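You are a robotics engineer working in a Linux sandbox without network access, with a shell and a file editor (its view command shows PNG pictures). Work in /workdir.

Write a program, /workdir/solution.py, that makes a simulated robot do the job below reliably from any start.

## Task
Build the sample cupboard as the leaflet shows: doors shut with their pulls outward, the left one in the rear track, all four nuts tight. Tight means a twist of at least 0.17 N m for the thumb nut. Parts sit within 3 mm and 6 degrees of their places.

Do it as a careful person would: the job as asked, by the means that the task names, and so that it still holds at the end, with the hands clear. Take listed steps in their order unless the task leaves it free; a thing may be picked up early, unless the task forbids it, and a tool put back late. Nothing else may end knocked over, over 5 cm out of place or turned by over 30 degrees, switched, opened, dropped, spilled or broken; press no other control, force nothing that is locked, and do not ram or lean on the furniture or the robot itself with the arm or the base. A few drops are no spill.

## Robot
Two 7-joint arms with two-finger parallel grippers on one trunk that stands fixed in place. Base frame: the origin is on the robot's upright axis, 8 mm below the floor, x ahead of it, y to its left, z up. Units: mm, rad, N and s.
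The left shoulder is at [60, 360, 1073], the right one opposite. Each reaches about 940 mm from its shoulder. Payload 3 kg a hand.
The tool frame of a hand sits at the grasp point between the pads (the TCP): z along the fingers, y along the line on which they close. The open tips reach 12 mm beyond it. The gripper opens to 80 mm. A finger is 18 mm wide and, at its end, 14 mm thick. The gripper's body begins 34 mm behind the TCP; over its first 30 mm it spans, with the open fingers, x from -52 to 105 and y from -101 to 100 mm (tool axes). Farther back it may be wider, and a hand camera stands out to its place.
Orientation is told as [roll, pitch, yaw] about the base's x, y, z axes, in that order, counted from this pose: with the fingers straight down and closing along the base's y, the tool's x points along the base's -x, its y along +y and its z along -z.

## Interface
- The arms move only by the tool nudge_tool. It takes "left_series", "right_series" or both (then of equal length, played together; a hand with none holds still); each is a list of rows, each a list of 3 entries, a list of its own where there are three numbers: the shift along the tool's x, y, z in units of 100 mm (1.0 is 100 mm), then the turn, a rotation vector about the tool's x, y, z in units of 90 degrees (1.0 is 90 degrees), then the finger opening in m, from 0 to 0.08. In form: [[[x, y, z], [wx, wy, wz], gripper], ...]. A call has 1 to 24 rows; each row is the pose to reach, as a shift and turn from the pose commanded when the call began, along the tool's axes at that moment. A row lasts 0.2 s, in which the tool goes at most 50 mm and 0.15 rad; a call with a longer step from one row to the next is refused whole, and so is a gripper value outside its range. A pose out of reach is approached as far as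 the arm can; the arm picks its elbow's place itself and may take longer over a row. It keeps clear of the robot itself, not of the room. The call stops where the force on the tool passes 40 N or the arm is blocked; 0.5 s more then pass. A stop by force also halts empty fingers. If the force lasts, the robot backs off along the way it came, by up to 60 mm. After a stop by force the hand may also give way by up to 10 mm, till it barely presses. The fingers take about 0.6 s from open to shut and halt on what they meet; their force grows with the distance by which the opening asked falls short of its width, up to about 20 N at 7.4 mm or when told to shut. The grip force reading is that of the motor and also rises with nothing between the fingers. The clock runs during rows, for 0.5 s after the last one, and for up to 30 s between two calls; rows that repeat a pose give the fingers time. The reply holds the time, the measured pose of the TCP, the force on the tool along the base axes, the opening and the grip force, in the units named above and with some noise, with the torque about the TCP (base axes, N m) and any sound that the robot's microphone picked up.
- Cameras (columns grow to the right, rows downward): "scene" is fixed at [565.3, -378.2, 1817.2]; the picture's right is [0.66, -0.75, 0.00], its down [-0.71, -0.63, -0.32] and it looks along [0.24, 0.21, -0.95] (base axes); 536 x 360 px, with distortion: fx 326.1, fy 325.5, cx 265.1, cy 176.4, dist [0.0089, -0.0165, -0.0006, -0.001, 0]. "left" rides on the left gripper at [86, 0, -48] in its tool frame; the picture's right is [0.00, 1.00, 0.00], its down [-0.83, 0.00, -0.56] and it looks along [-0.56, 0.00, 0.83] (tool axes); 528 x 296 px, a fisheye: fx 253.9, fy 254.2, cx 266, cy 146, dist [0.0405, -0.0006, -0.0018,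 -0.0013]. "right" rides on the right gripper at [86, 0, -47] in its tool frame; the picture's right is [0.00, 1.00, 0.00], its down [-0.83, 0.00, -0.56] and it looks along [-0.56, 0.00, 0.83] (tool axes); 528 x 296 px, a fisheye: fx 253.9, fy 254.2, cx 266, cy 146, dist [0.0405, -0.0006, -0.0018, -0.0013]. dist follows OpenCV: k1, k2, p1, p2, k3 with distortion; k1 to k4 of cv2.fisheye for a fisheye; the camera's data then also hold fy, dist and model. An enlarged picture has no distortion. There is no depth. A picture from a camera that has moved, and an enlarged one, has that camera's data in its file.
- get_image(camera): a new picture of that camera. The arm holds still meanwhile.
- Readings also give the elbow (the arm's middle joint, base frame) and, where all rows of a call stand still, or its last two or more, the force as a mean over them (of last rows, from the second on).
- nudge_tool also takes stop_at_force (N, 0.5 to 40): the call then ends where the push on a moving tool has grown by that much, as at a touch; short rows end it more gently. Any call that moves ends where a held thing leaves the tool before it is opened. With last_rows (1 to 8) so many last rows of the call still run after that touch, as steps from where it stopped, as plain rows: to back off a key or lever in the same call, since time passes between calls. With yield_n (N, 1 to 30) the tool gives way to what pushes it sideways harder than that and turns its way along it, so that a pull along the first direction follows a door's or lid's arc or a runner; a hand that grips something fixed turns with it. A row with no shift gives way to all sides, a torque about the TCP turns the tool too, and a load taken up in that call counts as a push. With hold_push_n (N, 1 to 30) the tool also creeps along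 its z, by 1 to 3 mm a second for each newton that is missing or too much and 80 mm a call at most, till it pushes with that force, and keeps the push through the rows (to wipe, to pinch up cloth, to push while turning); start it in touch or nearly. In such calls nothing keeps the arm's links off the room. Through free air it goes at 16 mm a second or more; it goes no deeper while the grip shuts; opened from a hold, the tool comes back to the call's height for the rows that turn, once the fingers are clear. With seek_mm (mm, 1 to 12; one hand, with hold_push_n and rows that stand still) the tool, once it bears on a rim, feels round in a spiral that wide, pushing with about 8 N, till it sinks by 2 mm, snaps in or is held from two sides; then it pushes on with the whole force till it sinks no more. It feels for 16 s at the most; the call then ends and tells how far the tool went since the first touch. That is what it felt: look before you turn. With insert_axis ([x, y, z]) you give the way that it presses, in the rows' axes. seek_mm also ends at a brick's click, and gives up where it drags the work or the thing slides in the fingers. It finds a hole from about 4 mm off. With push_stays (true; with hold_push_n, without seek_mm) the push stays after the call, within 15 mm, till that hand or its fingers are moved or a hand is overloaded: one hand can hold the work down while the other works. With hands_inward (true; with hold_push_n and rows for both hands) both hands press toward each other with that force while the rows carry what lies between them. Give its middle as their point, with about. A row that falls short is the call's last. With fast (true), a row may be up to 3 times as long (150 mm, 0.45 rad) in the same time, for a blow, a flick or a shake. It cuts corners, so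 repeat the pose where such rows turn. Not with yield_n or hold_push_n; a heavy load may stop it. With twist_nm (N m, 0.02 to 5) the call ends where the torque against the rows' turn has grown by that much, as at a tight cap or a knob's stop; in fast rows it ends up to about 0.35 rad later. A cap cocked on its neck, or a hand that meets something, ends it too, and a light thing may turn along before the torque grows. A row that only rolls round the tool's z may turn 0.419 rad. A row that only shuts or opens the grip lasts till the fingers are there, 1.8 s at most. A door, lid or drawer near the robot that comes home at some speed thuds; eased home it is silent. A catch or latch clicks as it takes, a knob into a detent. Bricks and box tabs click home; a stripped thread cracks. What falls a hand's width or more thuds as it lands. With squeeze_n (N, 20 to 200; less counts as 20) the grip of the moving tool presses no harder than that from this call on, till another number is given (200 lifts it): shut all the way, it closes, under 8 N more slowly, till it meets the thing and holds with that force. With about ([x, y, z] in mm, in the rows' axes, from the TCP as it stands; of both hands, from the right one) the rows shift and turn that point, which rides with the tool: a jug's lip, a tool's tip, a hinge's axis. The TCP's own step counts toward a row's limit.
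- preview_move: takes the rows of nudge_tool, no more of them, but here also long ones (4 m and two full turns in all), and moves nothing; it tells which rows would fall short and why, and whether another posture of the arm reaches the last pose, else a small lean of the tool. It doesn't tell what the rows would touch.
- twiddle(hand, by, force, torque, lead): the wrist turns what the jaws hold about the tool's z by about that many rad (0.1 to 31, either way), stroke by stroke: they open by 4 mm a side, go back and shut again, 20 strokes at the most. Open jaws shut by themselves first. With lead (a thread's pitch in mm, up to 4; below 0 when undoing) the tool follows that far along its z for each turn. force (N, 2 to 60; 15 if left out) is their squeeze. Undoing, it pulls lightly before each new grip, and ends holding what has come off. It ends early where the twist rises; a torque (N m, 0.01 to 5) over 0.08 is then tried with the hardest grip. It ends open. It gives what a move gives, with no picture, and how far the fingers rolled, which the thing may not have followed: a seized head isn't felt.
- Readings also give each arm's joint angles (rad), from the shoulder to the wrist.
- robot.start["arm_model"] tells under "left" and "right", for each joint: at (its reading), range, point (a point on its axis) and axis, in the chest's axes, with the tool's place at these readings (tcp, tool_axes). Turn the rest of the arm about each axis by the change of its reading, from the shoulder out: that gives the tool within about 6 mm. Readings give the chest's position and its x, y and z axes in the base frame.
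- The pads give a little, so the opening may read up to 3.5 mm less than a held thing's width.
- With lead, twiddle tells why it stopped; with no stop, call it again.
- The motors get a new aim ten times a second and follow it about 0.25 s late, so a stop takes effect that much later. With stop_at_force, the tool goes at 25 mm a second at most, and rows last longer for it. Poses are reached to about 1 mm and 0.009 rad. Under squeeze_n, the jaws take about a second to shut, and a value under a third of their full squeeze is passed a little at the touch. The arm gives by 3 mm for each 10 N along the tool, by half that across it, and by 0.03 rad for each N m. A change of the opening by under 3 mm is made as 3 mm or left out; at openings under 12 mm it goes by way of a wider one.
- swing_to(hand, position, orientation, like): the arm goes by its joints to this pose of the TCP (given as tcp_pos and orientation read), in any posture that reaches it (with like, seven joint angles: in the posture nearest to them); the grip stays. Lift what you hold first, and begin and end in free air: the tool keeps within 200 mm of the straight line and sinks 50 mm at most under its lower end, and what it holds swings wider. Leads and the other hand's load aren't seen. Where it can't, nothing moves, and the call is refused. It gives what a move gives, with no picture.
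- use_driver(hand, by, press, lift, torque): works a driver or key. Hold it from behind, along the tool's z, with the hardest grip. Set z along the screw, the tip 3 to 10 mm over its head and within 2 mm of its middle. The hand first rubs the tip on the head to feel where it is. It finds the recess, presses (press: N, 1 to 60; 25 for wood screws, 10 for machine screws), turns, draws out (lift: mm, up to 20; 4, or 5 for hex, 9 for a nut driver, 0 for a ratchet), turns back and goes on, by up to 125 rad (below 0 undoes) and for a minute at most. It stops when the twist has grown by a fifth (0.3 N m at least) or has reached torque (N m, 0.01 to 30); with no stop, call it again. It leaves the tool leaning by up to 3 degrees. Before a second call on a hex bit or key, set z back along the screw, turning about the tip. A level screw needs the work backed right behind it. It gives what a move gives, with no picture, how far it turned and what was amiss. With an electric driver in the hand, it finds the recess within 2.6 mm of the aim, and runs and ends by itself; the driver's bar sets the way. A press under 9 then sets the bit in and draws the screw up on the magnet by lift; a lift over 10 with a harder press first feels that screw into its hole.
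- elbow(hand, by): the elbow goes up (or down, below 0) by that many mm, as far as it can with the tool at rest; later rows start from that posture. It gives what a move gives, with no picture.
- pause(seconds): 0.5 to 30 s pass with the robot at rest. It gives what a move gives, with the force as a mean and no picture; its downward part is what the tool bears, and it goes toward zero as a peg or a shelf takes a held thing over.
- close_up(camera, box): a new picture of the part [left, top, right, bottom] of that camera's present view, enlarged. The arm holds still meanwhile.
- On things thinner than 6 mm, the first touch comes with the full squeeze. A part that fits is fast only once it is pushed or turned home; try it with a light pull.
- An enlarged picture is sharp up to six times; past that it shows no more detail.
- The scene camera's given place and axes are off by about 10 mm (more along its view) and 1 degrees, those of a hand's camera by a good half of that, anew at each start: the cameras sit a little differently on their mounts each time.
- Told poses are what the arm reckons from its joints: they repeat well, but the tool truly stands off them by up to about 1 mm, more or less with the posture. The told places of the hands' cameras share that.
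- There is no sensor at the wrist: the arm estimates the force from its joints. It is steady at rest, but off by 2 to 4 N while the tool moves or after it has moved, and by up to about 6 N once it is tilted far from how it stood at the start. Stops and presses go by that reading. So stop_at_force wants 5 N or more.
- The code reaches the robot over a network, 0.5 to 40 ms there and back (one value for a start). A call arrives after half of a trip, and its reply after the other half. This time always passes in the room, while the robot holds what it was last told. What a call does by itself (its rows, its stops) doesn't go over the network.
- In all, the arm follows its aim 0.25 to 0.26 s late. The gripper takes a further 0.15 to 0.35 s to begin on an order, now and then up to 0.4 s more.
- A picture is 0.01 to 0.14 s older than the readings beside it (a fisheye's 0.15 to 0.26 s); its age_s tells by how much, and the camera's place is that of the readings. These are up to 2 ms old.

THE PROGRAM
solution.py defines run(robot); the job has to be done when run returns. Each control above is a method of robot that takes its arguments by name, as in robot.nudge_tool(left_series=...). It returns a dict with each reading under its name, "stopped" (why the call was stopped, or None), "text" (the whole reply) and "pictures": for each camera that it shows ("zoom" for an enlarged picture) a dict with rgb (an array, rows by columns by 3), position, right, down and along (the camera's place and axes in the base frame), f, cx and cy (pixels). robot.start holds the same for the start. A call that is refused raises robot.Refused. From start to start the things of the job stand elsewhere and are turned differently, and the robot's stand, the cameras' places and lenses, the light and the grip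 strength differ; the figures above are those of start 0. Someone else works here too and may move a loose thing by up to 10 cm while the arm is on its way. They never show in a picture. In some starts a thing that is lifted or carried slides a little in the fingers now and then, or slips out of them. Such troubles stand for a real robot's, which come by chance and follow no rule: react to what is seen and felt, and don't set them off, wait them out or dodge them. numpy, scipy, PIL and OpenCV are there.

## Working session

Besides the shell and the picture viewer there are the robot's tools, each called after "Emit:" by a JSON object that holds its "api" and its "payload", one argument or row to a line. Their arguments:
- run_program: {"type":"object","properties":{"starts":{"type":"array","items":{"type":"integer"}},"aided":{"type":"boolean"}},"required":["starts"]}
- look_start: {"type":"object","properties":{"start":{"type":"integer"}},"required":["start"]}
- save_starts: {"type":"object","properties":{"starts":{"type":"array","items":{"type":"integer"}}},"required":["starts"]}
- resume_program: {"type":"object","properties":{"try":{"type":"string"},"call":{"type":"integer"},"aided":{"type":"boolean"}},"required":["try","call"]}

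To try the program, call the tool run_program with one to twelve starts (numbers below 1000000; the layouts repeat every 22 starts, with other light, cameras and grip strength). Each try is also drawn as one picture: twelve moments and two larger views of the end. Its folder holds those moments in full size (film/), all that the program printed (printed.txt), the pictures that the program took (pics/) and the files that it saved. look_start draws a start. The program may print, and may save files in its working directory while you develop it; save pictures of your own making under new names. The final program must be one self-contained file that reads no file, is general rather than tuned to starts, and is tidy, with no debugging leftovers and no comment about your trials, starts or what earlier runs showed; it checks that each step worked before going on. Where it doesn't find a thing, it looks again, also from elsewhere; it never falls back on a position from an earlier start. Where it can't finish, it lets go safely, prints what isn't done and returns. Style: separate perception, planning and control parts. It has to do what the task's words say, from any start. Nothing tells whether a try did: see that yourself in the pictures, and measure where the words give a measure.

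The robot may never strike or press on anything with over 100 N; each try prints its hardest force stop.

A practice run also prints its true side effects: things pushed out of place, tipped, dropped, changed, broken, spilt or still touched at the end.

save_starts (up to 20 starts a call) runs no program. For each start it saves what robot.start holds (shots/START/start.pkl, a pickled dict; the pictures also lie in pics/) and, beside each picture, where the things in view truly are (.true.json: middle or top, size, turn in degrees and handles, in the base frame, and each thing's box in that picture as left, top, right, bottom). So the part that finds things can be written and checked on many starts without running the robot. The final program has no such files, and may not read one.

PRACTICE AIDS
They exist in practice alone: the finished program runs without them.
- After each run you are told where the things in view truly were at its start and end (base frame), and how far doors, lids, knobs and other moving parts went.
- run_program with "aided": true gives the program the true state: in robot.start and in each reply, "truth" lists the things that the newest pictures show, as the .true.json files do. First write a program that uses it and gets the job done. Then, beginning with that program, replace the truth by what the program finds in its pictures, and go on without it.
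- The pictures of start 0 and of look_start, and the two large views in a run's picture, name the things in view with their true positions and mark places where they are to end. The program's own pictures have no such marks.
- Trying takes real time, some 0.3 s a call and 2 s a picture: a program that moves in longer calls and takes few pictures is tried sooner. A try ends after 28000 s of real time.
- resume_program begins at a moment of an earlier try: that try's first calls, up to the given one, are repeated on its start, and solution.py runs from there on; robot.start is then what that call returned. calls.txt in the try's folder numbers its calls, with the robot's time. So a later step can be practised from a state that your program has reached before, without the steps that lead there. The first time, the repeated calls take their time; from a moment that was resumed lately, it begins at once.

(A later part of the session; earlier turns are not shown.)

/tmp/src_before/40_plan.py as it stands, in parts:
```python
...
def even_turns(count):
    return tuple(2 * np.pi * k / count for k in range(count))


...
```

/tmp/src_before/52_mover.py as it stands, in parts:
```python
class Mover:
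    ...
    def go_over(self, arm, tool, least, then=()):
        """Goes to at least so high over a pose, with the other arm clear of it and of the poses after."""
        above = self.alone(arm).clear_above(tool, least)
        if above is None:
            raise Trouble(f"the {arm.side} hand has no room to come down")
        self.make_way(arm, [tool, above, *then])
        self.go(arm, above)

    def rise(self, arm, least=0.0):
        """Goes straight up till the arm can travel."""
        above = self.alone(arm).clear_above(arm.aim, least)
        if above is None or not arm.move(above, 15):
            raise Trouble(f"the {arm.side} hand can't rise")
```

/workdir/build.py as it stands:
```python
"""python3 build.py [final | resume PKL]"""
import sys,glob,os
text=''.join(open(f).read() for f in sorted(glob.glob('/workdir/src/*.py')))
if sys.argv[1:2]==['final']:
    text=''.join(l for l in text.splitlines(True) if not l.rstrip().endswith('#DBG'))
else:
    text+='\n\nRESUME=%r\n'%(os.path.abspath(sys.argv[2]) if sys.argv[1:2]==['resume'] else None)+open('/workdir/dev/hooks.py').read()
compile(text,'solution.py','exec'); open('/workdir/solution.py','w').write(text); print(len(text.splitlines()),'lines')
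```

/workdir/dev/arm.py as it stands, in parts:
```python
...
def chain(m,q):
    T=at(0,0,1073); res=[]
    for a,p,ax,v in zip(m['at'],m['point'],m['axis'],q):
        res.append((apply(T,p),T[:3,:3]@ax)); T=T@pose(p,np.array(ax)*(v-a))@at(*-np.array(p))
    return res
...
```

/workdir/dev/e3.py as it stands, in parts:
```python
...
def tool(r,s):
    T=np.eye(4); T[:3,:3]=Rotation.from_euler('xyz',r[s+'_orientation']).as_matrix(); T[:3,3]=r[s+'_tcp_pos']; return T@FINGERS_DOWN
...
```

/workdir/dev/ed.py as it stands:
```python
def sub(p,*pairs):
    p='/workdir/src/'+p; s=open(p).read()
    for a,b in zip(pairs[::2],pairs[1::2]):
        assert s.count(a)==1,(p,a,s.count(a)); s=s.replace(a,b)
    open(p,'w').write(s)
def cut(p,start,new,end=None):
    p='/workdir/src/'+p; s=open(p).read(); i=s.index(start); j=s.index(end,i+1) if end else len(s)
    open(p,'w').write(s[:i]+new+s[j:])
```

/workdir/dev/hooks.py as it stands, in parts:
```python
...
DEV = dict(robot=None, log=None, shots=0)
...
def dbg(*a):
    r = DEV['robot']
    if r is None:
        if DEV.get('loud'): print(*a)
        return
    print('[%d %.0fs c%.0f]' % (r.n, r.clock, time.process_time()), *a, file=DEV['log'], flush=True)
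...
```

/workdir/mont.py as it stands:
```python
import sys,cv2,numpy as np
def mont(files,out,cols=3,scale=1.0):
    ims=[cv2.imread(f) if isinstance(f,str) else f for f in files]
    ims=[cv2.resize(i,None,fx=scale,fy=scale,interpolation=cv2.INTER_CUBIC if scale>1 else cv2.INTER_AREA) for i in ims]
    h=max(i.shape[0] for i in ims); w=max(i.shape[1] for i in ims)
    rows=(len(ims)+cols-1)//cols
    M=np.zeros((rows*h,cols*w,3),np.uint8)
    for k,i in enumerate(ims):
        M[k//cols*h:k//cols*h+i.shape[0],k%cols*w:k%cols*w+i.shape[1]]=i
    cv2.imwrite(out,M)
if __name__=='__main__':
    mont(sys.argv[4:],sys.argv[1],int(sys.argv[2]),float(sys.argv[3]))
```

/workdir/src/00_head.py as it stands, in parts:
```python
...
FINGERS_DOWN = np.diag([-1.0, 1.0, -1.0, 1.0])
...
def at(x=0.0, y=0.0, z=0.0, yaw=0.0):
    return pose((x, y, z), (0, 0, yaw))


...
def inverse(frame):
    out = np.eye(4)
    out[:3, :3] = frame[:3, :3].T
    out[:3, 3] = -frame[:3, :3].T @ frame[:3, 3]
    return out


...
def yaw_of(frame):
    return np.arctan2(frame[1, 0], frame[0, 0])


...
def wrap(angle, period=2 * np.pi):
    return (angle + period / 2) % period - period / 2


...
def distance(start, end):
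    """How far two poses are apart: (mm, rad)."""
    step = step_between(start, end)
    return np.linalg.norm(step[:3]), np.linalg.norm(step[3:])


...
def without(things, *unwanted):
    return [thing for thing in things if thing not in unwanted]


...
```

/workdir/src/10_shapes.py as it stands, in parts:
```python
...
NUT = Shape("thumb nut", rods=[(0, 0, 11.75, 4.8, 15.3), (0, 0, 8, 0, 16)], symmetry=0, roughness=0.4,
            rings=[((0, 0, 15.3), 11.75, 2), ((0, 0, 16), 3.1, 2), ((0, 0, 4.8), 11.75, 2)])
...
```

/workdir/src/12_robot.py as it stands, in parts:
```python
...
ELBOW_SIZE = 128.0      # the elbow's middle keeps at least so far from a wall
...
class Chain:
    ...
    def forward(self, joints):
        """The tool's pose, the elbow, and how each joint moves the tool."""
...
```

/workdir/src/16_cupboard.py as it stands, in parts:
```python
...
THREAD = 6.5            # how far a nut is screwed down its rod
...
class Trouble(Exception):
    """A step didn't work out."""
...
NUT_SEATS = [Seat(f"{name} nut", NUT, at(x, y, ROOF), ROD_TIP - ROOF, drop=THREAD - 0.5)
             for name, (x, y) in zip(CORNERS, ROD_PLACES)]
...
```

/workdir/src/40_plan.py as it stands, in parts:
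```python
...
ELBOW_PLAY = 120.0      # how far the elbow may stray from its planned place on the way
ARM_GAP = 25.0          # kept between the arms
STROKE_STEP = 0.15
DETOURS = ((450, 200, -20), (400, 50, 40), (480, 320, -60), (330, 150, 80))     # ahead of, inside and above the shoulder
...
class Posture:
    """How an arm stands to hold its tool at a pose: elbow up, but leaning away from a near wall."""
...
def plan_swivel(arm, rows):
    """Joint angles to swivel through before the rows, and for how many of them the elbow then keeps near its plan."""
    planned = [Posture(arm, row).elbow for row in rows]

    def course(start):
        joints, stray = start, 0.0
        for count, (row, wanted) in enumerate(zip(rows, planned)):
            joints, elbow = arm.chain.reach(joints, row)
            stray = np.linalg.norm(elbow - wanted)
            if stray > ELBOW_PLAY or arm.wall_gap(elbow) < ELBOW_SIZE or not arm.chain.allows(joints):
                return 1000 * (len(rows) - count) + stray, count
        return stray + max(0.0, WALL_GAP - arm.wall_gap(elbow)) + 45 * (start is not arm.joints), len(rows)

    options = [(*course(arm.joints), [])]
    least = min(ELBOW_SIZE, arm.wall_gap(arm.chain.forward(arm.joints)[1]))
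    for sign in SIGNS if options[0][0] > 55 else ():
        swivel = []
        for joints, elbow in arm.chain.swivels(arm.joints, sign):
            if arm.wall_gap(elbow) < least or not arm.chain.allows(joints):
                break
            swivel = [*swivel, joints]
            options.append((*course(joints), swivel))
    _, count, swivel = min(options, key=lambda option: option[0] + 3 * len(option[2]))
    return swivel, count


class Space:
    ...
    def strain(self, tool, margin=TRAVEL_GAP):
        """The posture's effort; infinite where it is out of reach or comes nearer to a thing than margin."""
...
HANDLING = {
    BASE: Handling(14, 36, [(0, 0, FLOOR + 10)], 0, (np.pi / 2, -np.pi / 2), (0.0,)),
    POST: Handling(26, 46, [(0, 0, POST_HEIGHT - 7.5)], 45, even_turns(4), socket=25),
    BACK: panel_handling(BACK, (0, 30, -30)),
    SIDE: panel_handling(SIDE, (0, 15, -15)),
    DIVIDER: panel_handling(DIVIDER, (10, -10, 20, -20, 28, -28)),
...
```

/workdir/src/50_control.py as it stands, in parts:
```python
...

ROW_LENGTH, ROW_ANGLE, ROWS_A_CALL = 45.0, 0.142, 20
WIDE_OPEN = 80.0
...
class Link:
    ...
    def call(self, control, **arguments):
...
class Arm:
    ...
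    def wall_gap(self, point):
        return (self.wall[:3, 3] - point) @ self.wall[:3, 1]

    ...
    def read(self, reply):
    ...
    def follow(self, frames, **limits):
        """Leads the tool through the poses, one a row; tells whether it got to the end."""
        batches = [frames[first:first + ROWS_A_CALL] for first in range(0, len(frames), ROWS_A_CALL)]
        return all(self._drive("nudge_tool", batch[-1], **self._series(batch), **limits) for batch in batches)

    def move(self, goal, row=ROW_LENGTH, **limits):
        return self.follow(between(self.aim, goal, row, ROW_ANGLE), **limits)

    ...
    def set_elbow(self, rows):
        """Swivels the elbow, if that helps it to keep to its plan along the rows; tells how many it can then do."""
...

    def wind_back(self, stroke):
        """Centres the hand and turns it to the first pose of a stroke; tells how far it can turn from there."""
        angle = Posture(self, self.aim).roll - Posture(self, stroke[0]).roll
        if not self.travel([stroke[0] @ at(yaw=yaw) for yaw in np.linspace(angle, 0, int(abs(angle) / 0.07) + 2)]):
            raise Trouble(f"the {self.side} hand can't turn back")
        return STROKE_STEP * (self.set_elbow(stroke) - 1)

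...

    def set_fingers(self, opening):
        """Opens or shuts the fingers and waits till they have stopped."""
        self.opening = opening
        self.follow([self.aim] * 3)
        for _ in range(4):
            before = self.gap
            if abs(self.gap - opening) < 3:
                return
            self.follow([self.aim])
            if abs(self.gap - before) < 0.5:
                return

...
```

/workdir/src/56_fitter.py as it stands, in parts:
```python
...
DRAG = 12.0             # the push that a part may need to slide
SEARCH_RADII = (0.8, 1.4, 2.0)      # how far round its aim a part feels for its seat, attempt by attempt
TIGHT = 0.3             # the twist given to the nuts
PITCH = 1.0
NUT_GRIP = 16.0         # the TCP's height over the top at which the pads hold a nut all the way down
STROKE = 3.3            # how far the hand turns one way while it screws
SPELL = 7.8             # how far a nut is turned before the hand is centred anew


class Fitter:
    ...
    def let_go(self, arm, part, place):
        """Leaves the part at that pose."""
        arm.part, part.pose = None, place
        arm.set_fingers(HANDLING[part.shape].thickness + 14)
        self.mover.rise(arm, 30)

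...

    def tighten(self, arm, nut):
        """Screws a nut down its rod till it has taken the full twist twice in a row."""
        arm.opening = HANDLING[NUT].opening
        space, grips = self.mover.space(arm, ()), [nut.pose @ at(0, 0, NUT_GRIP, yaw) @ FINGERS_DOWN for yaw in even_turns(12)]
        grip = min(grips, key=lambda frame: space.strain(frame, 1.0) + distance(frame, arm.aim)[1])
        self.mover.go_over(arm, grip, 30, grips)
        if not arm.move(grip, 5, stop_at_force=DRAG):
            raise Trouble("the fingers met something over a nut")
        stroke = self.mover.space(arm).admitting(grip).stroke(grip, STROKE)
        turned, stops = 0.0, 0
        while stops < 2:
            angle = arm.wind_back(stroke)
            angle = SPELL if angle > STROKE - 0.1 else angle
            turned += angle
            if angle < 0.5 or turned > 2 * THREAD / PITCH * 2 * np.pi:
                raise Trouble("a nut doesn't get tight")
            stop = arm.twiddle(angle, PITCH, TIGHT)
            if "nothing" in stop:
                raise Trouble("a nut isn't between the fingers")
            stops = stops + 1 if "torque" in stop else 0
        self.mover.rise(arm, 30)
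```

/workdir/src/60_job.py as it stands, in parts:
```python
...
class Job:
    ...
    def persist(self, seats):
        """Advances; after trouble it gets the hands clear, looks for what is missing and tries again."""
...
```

```bash
cd /workdir && W=170 dev/d 019_start143 " R " | sed 's/\.0//g' | awk 'NR<=8 || NR>34' | head -75
```

```text
1022 R shut 0 yaw -2.411 [-0.8 1.3 -0.4] [-05 -0.15 -06] 24.8 27.7 [(916, -176)] [([562, 215], -74)] 
1023 R fwd 3.15 yaw 0.717 [3.4 0.6 0.5] [04 -07 -0.15] 24.8 28.1 [(915, 3)] [([562, 215], -74)] 
1024 R open 0 yaw 0.716 [1.3 0.5 -0.2] [06 -04 -0.15] 33.8 0 [(915, 3)] [([562, 215], -74)] 
1025 R back -3.15 yaw -2.404 [0.7 0.6 -0.4] [-09 -0.11 -09] 33.8 0 [(915, 3)] [([562, 215], -74)] 
1026 R shut 0 yaw -2.414 [1.2 0.1 -0.2] [-0.11 -09 -07] 24.8 28.5 [(915, 3)] [([562, 215], -74)] 
1027 R fwd 3.15 yaw 0.721 [2.4 0. -2.8] [02 -0.18 -0.32] 24.8 27.7 [(915, -177)] [([561, 214], -74)] 
1028 R open 0 yaw 0.721 [0.2 0.9 1.1] [-0.21 -0.16 -0.14] 33.8 0 [(915, -177)] [([561, 214], -74)] 
1029 R back -3.15 yaw -2.413 [-0.5 0.7 -0.1] [-0.17 -0.26 -01] 33.8 0.1 [(915, -177)] [([561, 214], -74)] 
1056 R open 0 yaw 0.723 [1. -1.4 -0.9] [0.17 -0.13 -0.14] 34.3 0 [(911, -1)] [([561, 215], -74)] 
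1057 R back -3.15 yaw -2.404 [0.5 -0.8 -1.1] [03 -0.13 -0.17] 34.3 0.1 [(911, -1)] [([561, 215], -74)] 
1058 R shut 0 yaw -2.414 [0.6 -0.5 -0.9] [0. -0.11 -0.15] 24.3 28.2 [(911, -1)] [([561, 215], -74)] 
1059 R fwd 3.15 yaw 0.714 [0.3 1.3 -0.2] [-05 -0.12 -0.11] 24.3 28.3 [(911, 179)] [([561, 215], -74)] 
1060 R open 0 yaw 0.716 [0.4 0.3 0.] [-04 -0.12 -09] 34.3 0 [(911, 179)] [([561, 215], -74)] 
1061 R back -3.15 yaw -2.404 [0.1 -0.6 -0.9] [0.14 -0.17 -0.22] 34.3 0 [(911, 179)] [([561, 215], -74)] 
1062 R shut 0 yaw -2.416 [0.9 -0.6 -0.7] [0.12 -0.13 -0.23] 24.3 28.4 [(911, 179)] [([561, 215], -74)] 
1063 R fwd 3.15 yaw 0.717 [1.7 -1.1 -2.7] [06 -0.13 -02] 24.3 27.7 [(910, -2)] [([561, 215], -74)] 
1064 R open 0 yaw 0.717 [-0.4 -2.1 1.] [0.2 -0.2 -08] 34.3 0.1 [(910, -2)] [([561, 215], -74)] 
1065 R back -3.15 yaw -2.412 [1.5 -2. 0.2] [0.14 07 -0.28] 34.3 0 [(910, -2)] [([561, 215], -74)] 
1066 R shut 0 yaw -2.414 [0.5 -0.3 0.2] [0.16 06 -0.28] 24.3 27.9 [(910, -2)] [([562, 215], -74)] 
1067 R fwd 3.15 yaw 1.414 [1.4 0.2 1.] [-01 -0.21 -07] 24.3 28.1 [(910, -143)] [([562, 215], -74)] stopped in row 8 (left hand): the torque grew by the amou
1068 R open 0 yaw 1.412 [1.2 -0.2 1.2] [0. -0.14 -09] 34.3 0 [(910, -143)] [([562, 215], -74)] 
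1071 R back 0 yaw -2.413 [0.2 -1. -0.4] [02 -0.19 -0.15] 34.3 0.1 [(910, -143)] [([562, 215], -74)] 
1072 R pre 0.2 yaw -2.613 [0.7 0.8 0.1] [-04 -0.2 -0.22] 34.3 0 [(910, -143)] [([562, 215], -74)] 
1073 R pre 0.1 yaw -2.711 [0.3 -0.1 0.2] [-08 -0.14 -0.13] 34.3 0 [(910, -143)] [([562, 215], -74)] 
1074 R shut 0 yaw -2.711 [-0.1 1.3 0.3] [-05 -0.14 -0.15] 23.8 28.4 [(910, -142)] [([562, 215], -74)] 
1075 R shut 0 yaw -2.711 [-0.2 1.4 0.2] [-06 -0.13 -0.15] 23.8 28 [(910, -142)] [([562, 215], -74)] 
1076 R slow 02 yaw -2.734 [0. 0.5 0.] [-08 -0.21 -09] 23.8 27.8 [(910, -144)] [([562, 215], -74)] 
1077 R slow 02 yaw -2.751 [0.5 0.5 0.3] [01 -0.15 -0.15] 23.8 28.2 [(910, -145)] [([562, 215], -74)] 
1078 R slow 02 yaw -2.773 [0.5 0.4 0.2] [01 -0.15 -0.16] 23.5 28.5 [(910, -146)] [([562, 215], -74)] 
1079 R slow 02 yaw -2.791 [0.6 0.2 -0.2] [06 -09 -08] 23.5 27.9 [(910, -147)] [([562, 215], -74)] 
1080 R slow 02 yaw -2.816 [0. 0.2 -0.7] [-05 -0.13 -0.17] 23.5 28.3 [(910, -148)] [([562, 215], -74)] 
1081 R slow 02 yaw -2.833 [-0.2 0. -0.4] [01 -0.25 -06] 23.5 27.8 [(910, -149)] [([562, 215], -74)] 
1082 R slow 02 yaw -2.856 [-0.3 0.1 0.] [0. -0.25 -05] 23.5 28 [(910, -150)] [([562, 215], -74)] 
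1083 R slow 02 yaw -2.873 [-0.4 0.5 0.] [-09 -0.15 -04] 23.5 28.1 [(910, -151)] [([562, 215], -74)] 
1084 R slow 0.2 yaw -376 [-0.1 -0.1 0.] [-04 -0.22 -0.11] 23.5 27.5 [(910, -163)] [([562, 215], -74)] 
1085 R slow 0.2 yaw 309 [1. 1.1 0.7] [-0.16 -09 0.] 23.5 27.5 [(910, -174)] [([562, 215], -74)] 
1086 R slow 0.2 yaw 2.814 [-0.5 -1.3 1.1] [-0.35 -0.32 -0.12] 22.7 28.3 [(910, -178)] [([562, 215], -74)] 
1087 R lim 0.6 yaw 2.770 [-1. -0.9 1.4] [-0.18 -0.25 -0.23] 22.7 27.7 [(910, -180)] [([562, 215], -74)] stopped in row 2 (left hand): the torque grew by the amo
1088 R open 0 yaw 2.772 [-0.2 -0.7 0.7] [0.12 -0.28 -0.1] 33.8 0.1 [(910, -180)] [([562, 215], -74)] 
1091 R back 0 yaw -2.411 [0.9 -1.5 -0.4] [0.17 -02 -08] 33.8 0 [(910, -180)] [([562, 215], -74)] 
1092 R pre 0.2 yaw -2.608 [0.6 -1.5 0.2] [0.18 -0.14 -02] 33.8 0 [(910, -180)] [([562, 215], -74)] 
1093 R pre 0.1 yaw -2.711 [0.9 -0.3 -0.4] [05 -0.18 -08] 33.8 0.1 [(910, -180)] [([562, 215], -74)] 
1094 R shut 0 yaw -2.713 [0.8 0.9 -0.4] [-01 -0.3 -07] 22.7 28.1 [(910, -180)] [([562, 215], -74)] 
1095 R shut 0 yaw -2.713 [0.6 0.9 -0.3] [-0.22 -0.31 -0.22] 22.7 28.5 [(910, -180)] [([562, 215], -74)] 
1096 R slow 02 yaw -2.725 [-0.3 0.1 0.2] [-01 -0.32 01] 22.7 28.1 [(910, 180)] [([562, 215], -74)] 
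1097 R slow 02 yaw -2.749 [0.1 -0.5 0.9] [0.23 -04 -08] 22.7 28 [(910, 179)] [([562, 215], -74)] 
1098 R slow 02 yaw -2.765 [0.3 -0.7 1.2] [-03 -0.22 -06] 22.7 28.2 [(910, 178)] [([562, 215], -74)] 
1099 R slow 02 yaw -2.790 [1.5 -0.3 0.4] [01 -09 04] 22.7 27.9 [(910, 177)] [([562, 215], -74)] 
1100 R slow 02 yaw -2.805 [1. -0.5 0.9] [09 -0.17 -05] 22.7 28.2 [(910, 176)] [([562, 215], -74)] 
1101 R slow 02 yaw -2.828 [1.1 0.1 0.6] [-0.31 01 -07] 22.7 27.9 [(910, 175)] [([562, 215], -74)] 
1102 R slow 02 yaw -2.842 [1. -0.2 0.] [0.11 -04 06] 22.7 27.6 [(910, 174)] [([562, 215], -74)] 
1103 R slow 02 yaw -2.864 [2.8 -0.4 -0.8] [05 -01 06] 22.7 28.5 [(910, 173)] [([562, 215], -74)] 
1104 R slow 0.2 yaw -360 [1.9 -0.7 0.2] [0.14 -04 0.37] 22.7 27.6 [(910, 163)] [([562, 215], -74)] 
1105 R slow 0.2 yaw 325 [-0.9 0.8 0.1] [-0.29 -0.29 0.47] 22.7 28.1 [(910, 152)] [([562, 215], -74)] 
1106 R slow 0.2 yaw 2.823 [-0.7 0.3 1.7] [-0.26 -0.12 0.15] 23.5 27.6 [(910, 147)] [([562, 215], -74)] 
1107 R lim 0.6 yaw 2.213 [-0.1 0.7 -0.2] [-0.26 -0.2 -04] 22.7 27.5 [(910, 147)] [([562, 215], -74)] 
1108 R open 0 yaw 2.213 [-0.3 0.4 -0.4] [-0.13 -0.26 01] 33.8 0.1 [(910, 147)] [([562, 215], -74)] 
1109 R open 0 yaw 2.213 [-0.3 0.4 -0.3] [-0.15 -0.26 01] 33.8 0.1 [(910, 147)] [([562, 215], -74)] 
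```

```bash
cd /workdir && python3 - <<'E'
exec(open('/workdir/dev/ed.py').read())
sub('40_plan.py','STROKE_STEP = 0.15','STROKE_STEP = 0.14')
cut('50_control.py','    def wind_back(self, stroke):','''    def wind_back(self, start, opening):
        """Opens the fingers and rolls the hand back to the start of a stroke."""
        self.set_fingers(opening)
        angle = wrap(yaw_of(inverse(start) @ self.aim) - 2) + 2
        rolls = [start @ at(yaw=yaw) for yaw in np.linspace(angle, 0, int(abs(angle) / ROLL_ANGLE) + 2)]
        if not (self.move(rolls[0]) and self.follow(rolls[1:])):
            raise Trouble(f"the {self.side} hand can't turn back")

    def steady_twist(self):
        """The torque about the upright that the resting hand reads."""
        self.link.call("pause", seconds=1.5)
        return self.moment[2]

''','    def set_fingers(self, opening):')
sub('50_control.py','ROW_LENGTH, ROW_ANGLE, ROWS_A_CALL = 45.0, 0.142, 20','ROW_LENGTH, ROW_ANGLE, ROLL_ANGLE, ROWS_A_CALL = 45.0, 0.142, 0.4, 20')
sub('56_fitter.py','''TIGHT = 0.3             # the twist given to the nuts
''','''TWIST = 0.3             # the twist at which the hand stops turning a nut
TIGHT = 0.25            # the twist that a tight nut is measured to take
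''','''STROKE = 3.3            # how far the hand turns one way while it screws
SPELL = 7.8             # how far a nut is turned before the hand is centred anew
''','''STROKE = 2.8            # how far the hand turns one way while it screws
''')
cut('56_fitter.py','    def tighten(self, arm, nut):','''    def reach_nut(self, arm, nut):
        """Brings the open fingers round a nut on its rod, at the start of a stroke; gives the stroke's poses."""
        arm.opening = HANDLING[NUT].opening
        space, grips = self.mover.space(arm, ()), [nut.pose @ at(0, 0, NUT_GRIP, yaw) @ FINGERS_DOWN for yaw in even_turns(12)]
        grip = min(grips, key=lambda frame: space.strain(frame, 1.0) + distance(frame, arm.aim)[1])
        stroke = space.stroke(grip, STROKE)
        self.mover.go_over(arm, stroke[0], 30, stroke[::4])
        if not arm.move(stroke[0], 5, stop_at_force=DRAG):
            raise Trouble("the fingers met something over a nut")
        return stroke[:arm.set_elbow(stroke[1:]) + 1]

    def tighten(self, arm, nut):
        """Screws a nut down its rod till it holds against the full twist; after a stop the next stroke is a slow one."""
        start, *stroke = self.reach_nut(arm, nut)
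        step, turned = STROKE_STEP, 0.0
        for _ in range(60):
            arm.set_fingers(0)
            if abs(arm.gap - HANDLING[NUT].thickness) > 4:
                raise Trouble("a nut isn't between the fingers")
            angles = step * np.arange(1, len(stroke) + 1)
            if arm.follow([start @ at(z=PITCH * angle / (2 * np.pi), yaw=angle) for angle in angles], twist_nm=TWIST):
                dbg("  stroke", step, len(stroke), arm.gap, arm.force, nut_truth(arm))  #DBG
                step, turned = STROKE_STEP, turned + step * len(stroke)
            else:
                step, twist = STROKE_STEP / 4, arm.steady_twist()
                arm.set_fingers(HANDLING[NUT].thickness + 10)
                twist -= arm.steady_twist()
                dbg("  twist", round(twist, 2), round(yaw_of(inverse(start) @ arm.aim), 2), round(turned / 2 / np.pi, 1), nut_truth(arm))  #DBG
                if twist > TIGHT:
                    return self.mover.rise(arm, 30)
            arm.wind_back(start, HANDLING[NUT].thickness + 10)
        raise Trouble("a nut doesn't get tight")


''')
E
tail -5 src/56_fitter.py; cat dev/log.py | head -40
```

```text
                    return self.mover.rise(arm, 30)
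            arm.wind_back(start, HANDLING[NUT].thickness + 10)
        raise Trouble("a nut doesn't get tight")


"""dev only: record every call, and load a record again"""
import pickle, glob, cv2, time, copy, os, numpy as np
class Logged:
    def __init__(s, robot):
        s._r=robot; s.Refused=robot.Refused; s.start=robot.start; s._f=open('log.pkl','wb'); s.n=0; s.clock=0; s.truth=None
        os.makedirs('v',exist_ok=True); s._put('start',{},robot.start)
    def _put(s,name,kw,r):
        if isinstance(r,dict):
            r=dict(r); r['pictures']={c:{k:v for k,v in p.items() if k!='rgb'} for c,p in r.get('pictures',{}).items()}
        pickle.dump((name,kw,r),s._f); s._f.flush()
    def __getattr__(s,name):
        if name.startswith('_'): raise AttributeError(name)
        f=getattr(s._r,name)
        def g(**kw):
            s.n+=1
            try: r=f(**kw)
            except s.Refused as e:
                s._put(name,kw,str(e)); raise
            s.clock=r.get('clock',s.clock)
            for c,p in r.get('pictures',{}).items():
                p['file']=os.path.abspath('v/%04d_%s.png'%(s.n,c)); cv2.imwrite(p['file'],np.asarray(p['rgb'],np.uint8)[:,:,::-1])
            if r.get('truth'): s.truth=r['truth']
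            s._put(name,kw,r); return r
        return g
def load(d):
    out=[]
    with open(d+'/log.pkl','rb') as f:
        while True:
            try: out.append(pickle.load(f))
            except Exception: break
    return out
```

```bash
cd /workdir && cat >> dev/hooks.py <<'E'
def nut_truth(arm): return [(t['centre'][2], t['yaw']) for t in getattr(DEV['robot'], 'truth', None) or [] if t['name'] == 'thumb nut' and np.hypot(*(np.array(t['centre']) - arm.tool[:3, 3])[:2]) < 25]
E
cat > dev/special.py <<'E'
def special(job):
    while seats:=without(NUT_SEATS,*job.done):
        job.persist(seats); arm,nut=job.worker,job.scene.fitted[job.done[-1]]
        start,*stroke=job.fitter.reach_nut(arm,nut)
        dbg('  R rest',[round(arm.steady_twist(),2) for _ in range(4)])
        arm.set_fingers(0); out=[]
        for k in range(1,13):
            arm.move(start@at(yaw=0.1*k)); out.append((round(float(arm.steady_twist()),2),int(nut_truth(arm)[0][1])))
        dbg('  R',*out)
        arm.set_fingers(40); job.mover.rise(arm,30)
E
python3 build.py resume runs/018_start143/job_0723.pkl
```

```text
2612 lines
```

Emit:
{"api": "resume_program", "payload": {
  "try": "018_start143",
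  "call": 723,
  "aided": true
}}

```text
start 143: the program ran to its end; ended at 4468 s after 2752 calls; force stops 0; side effects: none; picture: runs/020_start143/film.png
truly, at the start (base frame, mm): cupboard base middle [655.0, 216.0, 831.0], turned -76.0 degrees; corner post middle [651.0, 6.0, 823.0], turned -77.0 degrees; corner post middle [710.0, 19.0, 823.0], turned -77.0 degrees; corner post middle [768.0, 33.0, 823.0], turned -77.0 degrees; corner post middle [827.0, 46.0, 823.0], turned -77.0 degrees; back panel middle [685.0, 636.0, 820.0], turned -69.0 degrees; side panel middle [592.0, 514.0, 820.0], turned -69.0 degrees; sliding door middle [547.0, 649.0, 818.0], turned -69.0 degrees; side panel middle [650.0, 537.0, 820.0], turned -69.0 degrees; sliding door middle [605.0, 671.0, 818.0], turned -69.0 degrees; divider panel middle [522.0, 541.0, 789.0], turned -69.0 degrees; lipped shelf middle [849.0, 270.0, 758.0], turned -73.0 degrees; cupboard top middle [838.0, -119.0, 779.0], turned -157.0 degrees; thumb nut middle [589.0, 426.0, 754.0], turned -103.0 degrees; thumb nut middle [497.0, 280.0, 754.0], turned -37.0 degrees; thumb nut middle [539.0, 145.0, 754.0], turned 23.0 degrees
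truly, at the end (base frame, mm): cupboard base middle [568.0, 212.0, 831.0], turned -74.0 degrees; corner post middle [478.0, 326.0, 827.0], turned -73.0 degrees; corner post middle [583.0, 357.0, 827.0], turned -164.0 degrees; corner post middle [553.0, 66.0, 827.0], turned 16.0 degrees; corner post middle [659.0, 98.0, 827.0], turned 17.0 degrees; back panel middle [621.0, 227.0, 827.0], turned -74.0 degrees; side panel middle [533.0, 336.0, 827.0], turned 16.0 degrees; sliding door middle [506.0, 249.0, 827.0], turned -74.0 degrees; side panel middle [605.0, 88.0, 827.0], turned -163.0 degrees; sliding door middle [526.0, 139.0, 827.0], turned 106.0 degrees; divider panel middle [567.0, 211.0, 796.0], turned -164.0 degrees; lipped shelf middle [568.0, 213.0, 843.0], turned -74.0 degrees; cupboard top middle [567.0, 212.0, 911.0], turned -74.0 degrees; thumb nut middle [589.0, 426.0, 754.0], turned -103.0 degrees; thumb nut middle [659.0, 98.0, 910.0], turned 39.0 degrees; thumb nut middle [615.0, -73.0, 754.0], turned -5.0 degrees
in tighten
    raise Trouble("a nut doesn't get tight")
<run_path>.Trouble: a nut doesn't get tight
```

```bash
cd /workdir && W=200 dev/d 020_start143 " R |twist|TROUBLE|==|end"; dev/d 020_start143 stroke | head -16; tail -3 runs/020_start143/dbg.txt
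```

```text
723 == rear right nut
843 twist -0.02 2.18 4.5 [(911.0, 137.0)]
870 twist 0.04 1.52 5.5 [(910.0, 49.0)]
879 twist -0.03 0.0 5.5 [(910.0, 49.0)]
888 twist 0.07 0.04 5.5 [(910.0, 48.0)]
897 twist -0.2 0.62 5.5 [(910.0, 48.0)]
912 twist -0.17 0.79 5.6 [(910.0, 38.0)]
921 twist -0.19 0.01 5.6 [(910.0, 38.0)]
930 twist -0.19 0.01 5.6 [(910.0, 38.0)]
939 twist -0.18 0.01 5.6 [(910.0, 38.0)]
948 twist -0.15 0.01 5.6 [(910.0, 38.0)]
957 twist -0.13 0.01 5.6 [(910.0, 38.0)]
966 twist -0.18 0.01 5.6 [(910.0, 38.0)]
975 twist 0.03 0.01 5.6 [(910.0, 38.0)]
984 twist -0.04 0.01 5.6 [(910.0, 38.0)]
993 twist 0.13 0.01 5.6 [(910.0, 38.0)]
1002 twist 0.04 0.01 5.6 [(910.0, 38.0)]
1011 twist -0.15 0.01 5.6 [(910.0, 38.0)]
1020 twist 0.06 0.01 5.6 [(910.0, 38.0)]
1029 twist -0.01 0.01 5.6 [(910.0, 38.0)]
1038 twist -0.12 0.01 5.6 [(910.0, 38.0)]
1047 twist 0.04 0.01 5.6 [(910.0, 38.0)]
1056 twist 0.07 0.01 5.6 [(910.0, 38.0)]
1065 twist -0.02 0.01 5.6 [(910.0, 38.0)]
1074 twist -0.21 0.01 5.6 [(910.0, 38.0)]
1083 twist -0.03 0.0 5.6 [(910.0, 38.0)]
1092 twist 0.06 0.01 5.6 [(910.0, 38.0)]
1101 twist -0.07 0.01 5.6 [(910.0, 38.0)]
1110 twist 0.03 0.01 5.6 [(910.0, 38.0)]
1119 twist -0.14 0.01 5.6 [(910.0, 38.0)]
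1128 twist 0.08 0.01 5.6 [(910.0, 38.0)]
1137 twist -0.23 0.01 5.6 [(910.0, 38.0)]
1146 twist -0.22 0.01 5.6 [(910.0, 38.0)]
1155 twist 0.16 0.01 5.6 [(910.0, 38.0)]
1164 twist -0.09 0.01 5.6 [(910.0, 38.0)]
1173 twist 0.07 0.01 5.6 [(910.0, 38.0)]
1182 twist -0.06 0.01 5.6 [(910.0, 38.0)]
1191 twist 0.13 0.01 5.6 [(910.0, 38.0)]
1200 twist 0.03 0.02 5.6 [(910.0, 38.0)]
1209 twist -0.14 0.01 5.6 [(910.0, 38.0)]
1218 twist -0.19 0.02 5.6 [(910.0, 38.0)]
1227 twist -0.05 0.01 5.6 [(910.0, 38.0)]
1236 twist -0.19 0.01 5.6 [(910.0, 38.0)]
1245 twist -0.15 0.01 5.6 [(910.0, 38.0)]
1254 twist 0.02 0.02 5.6 [(910.0, 38.0)]
1263 twist -0.1 0.01 5.6 [(910.0, 38.0)]
1272 twist -0.11 0.01 5.6 [(910.0, 38.0)]
1275 TROUBLE a nut doesn't get tight advance>finish>tighten
1291 twist 0.05 0.03 0.0 [(910.0, 38.0)]
1300 twist -0.09 0.03 0.0 [(910.0, 38.0)]
1309 twist 0.03 0.02 0.0 [(910.0, 39.0)]
1318 twist -0.2 0.01 0.0 [(910.0, 39.0)]
1327 twist 0.08 0.01 0.0 [(910.0, 39.0)]
1336 twist 0.01 0.01 0.0 [(910.0, 39.0)]
1345 twist -0.04 0.01 0.0 [(910.0, 39.0)]
1354 twist -0.12 0.01 0.0 [(910.0, 39.0)]
1363 twist 0.11 0.01 0.0 [(910.0, 39.0)]
1372 twist 0.07 0.01 0.0 [(910.0, 39.0)]
1381 twist 0.07 0.01 0.0 [(910.0, 39.0)]
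1390 twist -0.11 0.01 0.0 [(910.0, 39.0)]
1399 twist 0.1 0.02 0.0 [(910.0, 39.0)]
1408 twist -0.13 0.02 0.0 [(910.0, 39.0)]
1417 twist -0.17 0.01 0.0 [(910.0, 39.0)]
1426 twist -0.22 0.01 0.0 [(910.0, 39.0)]
1435 twist -0.13 0.01 0.0 [(910.0, 39.0)]
1444 twist 0.16 0.01 0.0 [(910.0, 39.0)]
1453 twist -0.13 0.02 0.0 [(910.0, 39.0)]
1462 twist -0.11 0.02 0.0 [(910.0, 39.0)]
1471 twist 0.08 0.01 0.0 [(910.0, 39.0)]
1480 twist -0.17 0.01 0.0 [(910.0, 39.0)]
1489 twist 0.05 0.01 0.0 [(910.0, 39.0)]
1498 twist -0.06 0.0 0.0 [(910.0, 39.0)]
1507 twist 0.07 0.01 0.0 [(910.0, 39.0)]
1516 twist -0.17 0.01 0.0 [(910.0, 39.0)]
1525 twist 0.12 0.01 0.0 [(910.0, 39.0)]
1534 twist -0.05 0.01 0.0 [(910.0, 39.0)]
1543 twist -0.07 0.01 0.0 [(910.0, 39.0)]
1552 twist -0.03 0.01 0.0 [(910.0, 39.0)]
1561 twist -0.2 0.01 0.0 [(910.0, 39.0)]
1570 twist 0.07 0.02 0.0 [(910.0, 39.0)]
1579 twist -0.15 0.01 0.0 [(910.0, 39.0)]
1588 twist -0.05 0.01 0.0 [(910.0, 39.0)]
1597 twist 0.02 0.01 0.0 [(910.0, 39.0)]
1606 twist 0.11 0.01 0.0 [(910.0, 39.0)]
1615 twist -0.18 0.01 0.0 [(910.0, 39.0)]
1624 twist 0.15 0.01 0.0 [(910.0, 39.0)]
1633 twist -0.14 0.01 0.0 [(910.0, 39.0)]
1642 twist 0.01 0.01 0.0 [(910.0, 39.0)]
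1651 twist 0.05 0.01 0.0 [(910.0, 39.0)]
1660 twist 0.1 0.01 0.0 [(910.0, 39.0)]
1669 twist -0.13 0.01 0.0 [(910.0, 39.0)]
1678 twist 0.09 0.02 0.0 [(910.0, 39.0)]
1687 twist 0.05 0.02 0.0 [(910.0, 39.0)]
1696 twist -0.04 0.01 0.0 [(910.0, 39.0)]
1705 twist 0.04 0.01 0.0 [(910.0, 39.0)]
1714 twist -0.13 0.01 0.0 [(910.0, 39.0)]
1723 twist 0.06 0.01 0.0 [(910.0, 39.0)]
1732 twist -0.1 0.01 0.0 [(910.0, 39.0)]
1741 twist -0.06 0.01 0.0 [(910.0, 39.0)]
1750 twist 0.13 0.01 0.0 [(910.0, 39.0)]
1759 twist -0.11 0.01 0.0 [(910.0, 39.0)]
1768 twist 0.0 0.02 0.0 [(910.0, 39.0)]
1777 twist 0.06 0.02 0.0 [(910.0, 39.0)]
1786 twist 0.07 0.01 0.0 [(910.0, 39.0)]
1795 twist 0.1 0.01 0.0 [(910.0, 39.0)]
1804 twist 0.08 0.01 0.0 [(910.0, 39.0)]
1813 twist -0.04 0.01 0.0 [(910.0, 39.0)]
1822 twist -0.03 0.02 0.0 [(910.0, 39.0)]
1825 TROUBLE a nut doesn't get tight advance>finish>tighten
1841 twist -0.13 0.02 0.0 [(910.0, 39.0)]
1850 twist -0.06 0.03 0.0 [(910.0, 38.0)]
1859 twist 0.07 0.01 0.0 [(910.0, 39.0)]
1868 twist -0.11 0.02 0.0 [(910.0, 39.0)]
1877 twist 0.05 0.01 0.0 [(910.0, 39.0)]
1886 twist -0.2 0.01 0.0 [(910.0, 39.0)]
1895 twist -0.15 0.01 0.0 [(910.0, 39.0)]
1904 twist -0.06 0.01 0.0 [(910.0, 39.0)]
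1913 twist 0.17 0.02 0.0 [(910.0, 39.0)]
1922 twist -0.14 0.01 0.0 [(910.0, 39.0)]
1931 twist -0.07 0.01 0.0 [(910.0, 39.0)]
1940 twist -0.19 0.02 0.0 [(910.0, 39.0)]
1949 twist -0.14 0.01 0.0 [(910.0, 39.0)]
1958 twist 0.08 0.01 0.0 [(910.0, 39.0)]
1967 twist -0.06 0.01 0.0 [(910.0, 39.0)]
1976 twist -0.01 0.01 0.0 [(910.0, 39.0)]
1985 twist -0.12 0.03 0.0 [(910.0, 38.0)]
1994 twist -0.17 0.02 0.0 [(910.0, 39.0)]
2003 twist 0.11 0.02 0.0 [(910.0, 38.0)]
2012 twist -0.05 0.01 0.0 [(910.0, 39.0)]
2021 twist 0.09 0.02 0.0 [(910.0, 39.0)]
2030 twist 0.13 0.01 0.0 [(910.0, 39.0)]
2039 twist -0.18 0.02 0.0 [(910.0, 38.0)]
2048 twist 0.03 0.02 0.0 [(910.0, 39.0)]
2057 twist -0.07 0.02 0.0 [(910.0, 39.0)]
2066 twist 0.04 0.01 0.0 [(910.0, 39.0)]
2075 twist 0.01 0.01 0.0 [(910.0, 39.0)]
2084 twist 0.06 0.02 0.0 [(910.0, 39.0)]
2093 twist -0.16 0.01 0.0 [(910.0, 39.0)]
2102 twist 0.1 0.02 0.0 [(910.0, 39.0)]
2111 twist 0.06 0.02 0.0 [(910.0, 39.0)]
2120 twist -0.08 0.02 0.0 [(910.0, 39.0)]
2129 twist 0.06 0.01 0.0 [(910.0, 39.0)]
2138 twist 0.03 0.01 0.0 [(910.0, 39.0)]
2147 twist -0.04 0.01 0.0 [(910.0, 39.0)]
2156 twist -0.14 0.01 0.0 [(910.0, 39.0)]
2165 twist 0.05 0.01 0.0 [(910.0, 39.0)]
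2174 twist -0.14 0.01 0.0 [(910.0, 39.0)]
2183 twist -0.17 0.01 0.0 [(910.0, 39.0)]
2192 twist 0.1 0.01 0.0 [(910.0, 39.0)]
2201 twist 0.08 0.01 0.0 [(910.0, 39.0)]
2210 twist -0.02 0.01 0.0 [(910.0, 39.0)]
2219 twist 0.04 0.02 0.0 [(910.0, 39.0)]
2228 twist -0.19 0.01 0.0 [(910.0, 39.0)]
2237 twist -0.07 0.01 0.0 [(910.0, 39.0)]
2246 twist -0.02 0.01 0.0 [(910.0, 39.0)]
2255 twist 0.08 0.0 0.0 [(910.0, 39.0)]
2264 twist -0.18 0.01 0.0 [(910.0, 39.0)]
2273 twist 0.05 0.01 0.0 [(910.0, 39.0)]
2282 twist 0.07 0.01 0.0 [(910.0, 39.0)]
2291 twist 0.14 0.01 0.0 [(910.0, 39.0)]
2300 twist -0.21 0.01 0.0 [(910.0, 39.0)]
2309 twist 0.16 0.01 0.0 [(910.0, 39.0)]
2318 twist 0.14 0.01 0.0 [(910.0, 39.0)]
2327 twist -0.15 0.02 0.0 [(910.0, 39.0)]
2336 twist 0.03 0.01 0.0 [(910.0, 39.0)]
2345 twist -0.06 0.01 0.0 [(910.0, 39.0)]
2354 twist 0.03 0.01 0.0 [(910.0, 39.0)]
2363 twist -0.07 0.01 0.0 [(910.0, 39.0)]
2372 twist -0.21 0.01 0.0 [(910.0, 39.0)]
2375 TROUBLE a nut doesn't get tight advance>finish>tighten
2391 twist -0.11 0.01 0.0 [(910.0, 38.0)]
2400 twist -0.09 0.02 0.0 [(910.0, 39.0)]
2409 twist -0.19 0.02 0.0 [(910.0, 38.0)]
2418 twist -0.12 0.02 0.0 [(910.0, 38.0)]
2427 twist -0.14 0.01 0.0 [(910.0, 39.0)]
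2436 twist -0.08 0.01 0.0 [(910.0, 39.0)]
2445 twist -0.11 0.01 0.0 [(910.0, 39.0)]
2454 twist 0.07 0.01 0.0 [(910.0, 39.0)]
2463 twist -0.01 0.01 0.0 [(910.0, 39.0)]
2472 twist -0.19 0.01 0.0 [(910.0, 39.0)]
2481 twist 0.13 0.01 0.0 [(910.0, 39.0)]
2490 twist 0.08 0.01 0.0 [(910.0, 39.0)]
2499 twist 0.0 0.01 0.0 [(910.0, 39.0)]
2508 twist -0.15 0.01 0.0 [(910.0, 39.0)]
2517 twist -0.05 0.01 0.0 [(910.0, 39.0)]
2526 twist 0.07 0.01 0.0 [(910.0, 39.0)]
2535 twist -0.01 0.01 0.0 [(910.0, 39.0)]
2544 twist -0.09 0.02 0.0 [(910.0, 39.0)]
2553 twist 0.02 0.01 0.0 [(910.0, 39.0)]
2562 twist 0.11 0.01 0.0 [(910.0, 39.0)]
2571 twist -0.12 0.01 0.0 [(910.0, 39.0)]
2580 twist -0.17 0.01 0.0 [(910.0, 39.0)]
2589 twist 0.09 0.01 0.0 [(910.0, 39.0)]
2598 twist -0.09 0.01 0.0 [(910.0, 39.0)]
2607 twist -0.08 0.01 0.0 [(910.0, 39.0)]
2616 twist 0.05 0.01 0.0 [(910.0, 39.0)]
2625 twist 0.01 0.01 0.0 [(910.0, 39.0)]
2634 twist 0.1 0.01 0.0 [(910.0, 39.0)]
2643 twist -0.04 0.02 0.0 [(910.0, 38.0)]
2652 twist 0.09 0.02 0.0 [(910.0, 38.0)]
2661 twist 0.04 0.02 0.0 [(910.0, 38.0)]
2670 twist 0.05 0.02 0.0 [(910.0, 38.0)]
2679 twist -0.18 0.01 0.0 [(910.0, 39.0)]
2688 twist -0.01 0.01 0.0 [(910.0, 39.0)]
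2697 twist -0.16 0.01 0.0 [(910.0, 39.0)]
2706 twist 0.03 0.01 0.0 [(910.0, 39.0)]
2715 twist -0.13 0.01 0.0 [(910.0, 39.0)]
2724 twist 0.04 0.01 0.0 [(910.0, 39.0)]
2733 twist -0.02 0.01 0.0 [(910.0, 39.0)]
2742 twist -0.14 0.02 0.0 [(910.0, 39.0)]
2751 twist 0.03 0.02 0.0 [(910.0, 38.0)]
2760 twist -0.09 0.01 0.0 [(910.0, 39.0)]
2769 twist -0.01 0.01 0.0 [(910.0, 39.0)]
2778 twist -0.03 0.01 0.0 [(910.0, 39.0)]
2787 twist -0.07 0.02 0.0 [(910.0, 38.0)]
2796 twist -0.19 0.01 0.0 [(910.0, 39.0)]
2805 twist -0.18 0.01 0.0 [(910.0, 39.0)]
2814 twist 0.11 0.01 0.0 [(910.0, 39.0)]
2823 twist 0.09 0.01 0.0 [(910.0, 38.0)]
2832 twist 0.03 0.01 0.0 [(910.0, 39.0)]
2841 twist -0.13 0.01 0.0 [(910.0, 39.0)]
2850 twist -0.18 0.01 0.0 [(910.0, 39.0)]
2859 twist -0.19 0.01 0.0 [(910.0, 39.0)]
2868 twist 0.02 0.01 0.0 [(910.0, 39.0)]
2877 twist -0.19 0.01 0.0 [(910.0, 39.0)]
2886 twist 0.06 0.02 0.0 [(910.0, 38.0)]
2895 twist -0.14 0.01 0.0 [(910.0, 39.0)]
2904 twist -0.1 0.02 0.0 [(910.0, 38.0)]
2913 twist 0.13 0.01 0.0 [(910.0, 38.0)]
2922 twist 0.03 0.02 0.0 [(910.0, 38.0)]
2925 TROUBLE a nut doesn't get tight advance>finish>tighten
2941 twist -0.02 0.02 0.0 [(910.0, 38.0)]
2950 twist -0.18 0.03 0.0 [(910.0, 38.0)]
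2959 twist 0.13 0.01 0.0 [(910.0, 38.0)]
2968 twist 0.06 0.02 0.0 [(910.0, 38.0)]
2977 twist -0.09 0.02 0.0 [(910.0, 38.0)]
2986 twist 0.07 0.01 0.0 [(910.0, 38.0)]
2995 twist -0.25 0.01 0.0 [(910.0, 39.0)]
3004 twist 0.03 0.01 0.0 [(910.0, 39.0)]
3013 twist 0.04 0.01 0.0 [(910.0, 38.0)]
3022 twist 0.04 0.01 0.0 [(910.0, 39.0)]
3031 twist -0.17 0.01 0.0 [(910.0, 39.0)]
3040 twist 0.08 0.01 0.0 [(910.0, 39.0)]
3049 twist -0.08 0.02 0.0 [(910.0, 39.0)]
3058 twist -0.11 0.02 0.0 [(910.0, 38.0)]
3067 twist -0.18 0.01 0.0 [(910.0, 38.0)]
3076 twist -0.01 0.01 0.0 [(910.0, 38.0)]
3085 twist -0.11 0.01 0.0 [(910.0, 38.0)]
3094 twist -0.04 0.01 0.0 [(910.0, 39.0)]
3103 twist -0.04 0.01 0.0 [(910.0, 39.0)]
3112 twist 0.1 0.01 0.0 [(910.0, 39.0)]
3121 twist 0.11 0.02 0.0 [(910.0, 39.0)]
3130 twist -0.14 0.01 0.0 [(910.0, 39.0)]
3139 twist 0.03 0.01 0.0 [(910.0, 39.0)]
3148 twist 0.0 0.01 0.0 [(910.0, 39.0)]
3157 twist 0.09 0.01 0.0 [(910.0, 39.0)]
3166 twist 0.01 0.0 0.0 [(910.0, 39.0)]
3175 twist 0.12 0.01 0.0 [(910.0, 39.0)]
3184 twist 0.01 0.01 0.0 [(910.0, 39.0)]
3193 twist -0.2 0.01 0.0 [(910.0, 39.0)]
3202 twist -0.03 0.01 0.0 [(910.0, 39.0)]
3211 twist -0.05 0.01 0.0 [(910.0, 39.0)]
3220 twist 0.02 0.01 0.0 [(910.0, 39.0)]
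3229 twist 0.02 0.01 0.0 [(910.0, 39.0)]
3238 twist 0.08 0.01 0.0 [(910.0, 39.0)]
3247 twist -0.11 0.02 0.0 [(910.0, 38.0)]
3256 twist -0.07 0.01 0.0 [(910.0, 38.0)]
3265 twist -0.17 0.01 0.0 [(910.0, 39.0)]
3274 twist -0.02 0.01 0.0 [(910.0, 39.0)]
3283 twist -0.01 0.01 0.0 [(910.0, 39.0)]
3292 twist 0.08 0.01 0.0 [(910.0, 39.0)]
3301 twist -0.02 0.01 0.0 [(910.0, 39.0)]
3310 twist -0.08 0.01 0.0 [(910.0, 39.0)]
3319 twist -0.1 0.01 0.0 [(910.0, 39.0)]
3328 twist 0.06 0.01 0.0 [(910.0, 39.0)]
3337 twist 0.03 0.01 0.0 [(910.0, 39.0)]
3346 twist 0.0 0.01 0.0 [(910.0, 39.0)]
3355 twist -0.05 0.02 0.0 [(910.0, 38.0)]
3364 twist -0.19 0.01 0.0 [(910.0, 38.0)]
3373 twist -0.18 0.01 0.0 [(910.0, 39.0)]
3382 twist -0.18 0.01 0.0 [(910.0, 39.0)]
3391 twist 0.05 0.01 0.0 [(910.0, 39.0)]
3400 twist -0.14 0.01 0.0 [(910.0, 39.0)]
3409 twist -0.15 0.01 0.0 [(910.0, 39.0)]
3418 twist 0.02 0.01 0.0 [(910.0, 39.0)]
3427 twist -0.06 0.01 0.0 [(910.0, 38.0)]
3436 twist -0.14 0.01 0.0 [(910.0, 39.0)]
3445 twist 0.09 0.01 0.0 [(910.0, 38.0)]
3454 twist -0.17 0.01 0.0 [(910.0, 39.0)]
3463 twist 0.03 0.01 0.0 [(910.0, 39.0)]
3472 twist -0.17 0.01 0.0 [(910.0, 39.0)]
3475 TROUBLE a nut doesn't get tight advance>finish>tighten
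3475 end
780 stroke 0.14 20 24.6 [2.4 1. 0.3] [(915.0, -91.0)]
786 stroke 0.14 20 23.8 [5.4 0.5 -1.2] [(915.0, 107.0)]
792 stroke 0.14 20 25.1 [3.8 1.8 -0.8] [(915.0, -54.0)]
798 stroke 0.14 20 22.7 [1.2 1.9 1.1] [(914.0, 147.0)]
804 stroke 0.14 20 24.3 [-1.8 -2.1 0.9] [(914.0, -14.0)]
810 stroke 0.14 20 23.5 [1.9 1. -0.1] [(913.0, -175.0)]
816 stroke 0.14 20 24.0 [0.6 0.4 1.4] [(913.0, 24.0)]
822 stroke 0.14 20 24.0 [-2.3 0.4 0.8] [(912.0, -137.0)]
828 stroke 0.14 20 22.7 [0.3 2.2 -0.9] [(912.0, 59.0)]
834 stroke 0.14 20 24.3 [0.2 0.2 0.2] [(911.0, -101.0)]
849 stroke 0.035 20 23.5 [1.9 1.9 0.1] [(911.0, 96.0)]
855 stroke 0.14 20 24.0 [2. 1.9 -0.5] [(911.0, -65.0)]
861 stroke 0.14 20 24.0 [3.2 2.7 -2.1] [(910.0, 135.0)]
903 stroke 0.035 20 22.7 [2.9 -0.7 -1.7] [(910.0, 45.0)]
<run_path>.Trouble: a nut doesn't get tight

[3475 4468s c14] end
```

```bash
cd /workdir && python3 - <<'E'
exec(open('/workdir/dev/ed.py').read())
cut('50_control.py','    def steady_twist(self):','','    def set_fingers(self, opening):')
sub('50_control.py','angle = wrap(yaw_of(inverse(start) @ self.aim) - 2) + 2','angle = yaw_of(inverse(start) @ self.aim)')
sub('56_fitter.py','''TWIST = 0.3             # the twist at which the hand stops turning a nut
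TIGHT = 0.25            # the twist that a tight nut is measured to take
''','''TWISTS = (0.3, 0.3, 0.21)           # asked of a nut for each THREAD of turning; the last is for fingers that slip on it
''')
cut('56_fitter.py','    def tighten(self, arm, nut):','''    def screw(self, arm, start, room, twist):
        """Turns a nut through one stroke, slowly once it resists; tells whether it then held against the twist twice."""
        arm.set_fingers(0)
        if abs(arm.gap - HANDLING[NUT].thickness) > 4:
            raise Trouble("a nut isn't between the fingers")
        step, turned, holds = STROKE_STEP, 0.0, 0
        while holds < 2:
            angles = np.arange(turned + step, room, step)
            if arm.follow([start @ at(z=PITCH * angle / (2 * np.pi), yaw=angle) for angle in angles], twist_nm=twist):
                return False
            before, turned = turned, yaw_of(inverse(start) @ arm.aim)
            dbg("  twist", twist, round(turned, 2), nut_truth(arm))  #DBG
            step, holds = STROKE_STEP / 4, holds + 1 if turned - before < 0.08 else 0
        return True

    def tighten(self, arm, nut):
        """Screws a nut down its rod till it is tight."""
        start, *stroke = self.reach_nut(arm, nut)
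        room = STROKE_STEP * (len(stroke) + 0.5)
        for twist in np.repeat(TWISTS, round(0.7 * THREAD / PITCH * 2 * np.pi / max(room, 1.0))):
            if self.screw(arm, start, room, float(twist)):
                return self.let_go(arm, nut, nut.pose)
            arm.wind_back(start, HANDLING[NUT].thickness + 10)
        raise Trouble("a nut doesn't get tight")


''')
sub('40_plan.py','''    planned = [Posture(arm, row).elbow for row in rows]
''','''    planned, now = [Posture(arm, row).elbow for row in rows], arm.chain.forward(arm.joints)[1]
    play = max(ELBOW_PLAY, np.linalg.norm(now - Posture(arm, arm.aim).elbow) + 20)
    least = min(ELBOW_SIZE, arm.wall_gap(now) - 1)
''','stray > ELBOW_PLAY or arm.wall_gap(elbow) < ELBOW_SIZE or','stray > play or arm.wall_gap(elbow) < least or',
'''    least = min(ELBOW_SIZE, arm.wall_gap(arm.chain.forward(arm.joints)[1]))
''','')
E
python3 build.py resume runs/018_start143/job_0723.pkl
```

```text
2610 lines
```

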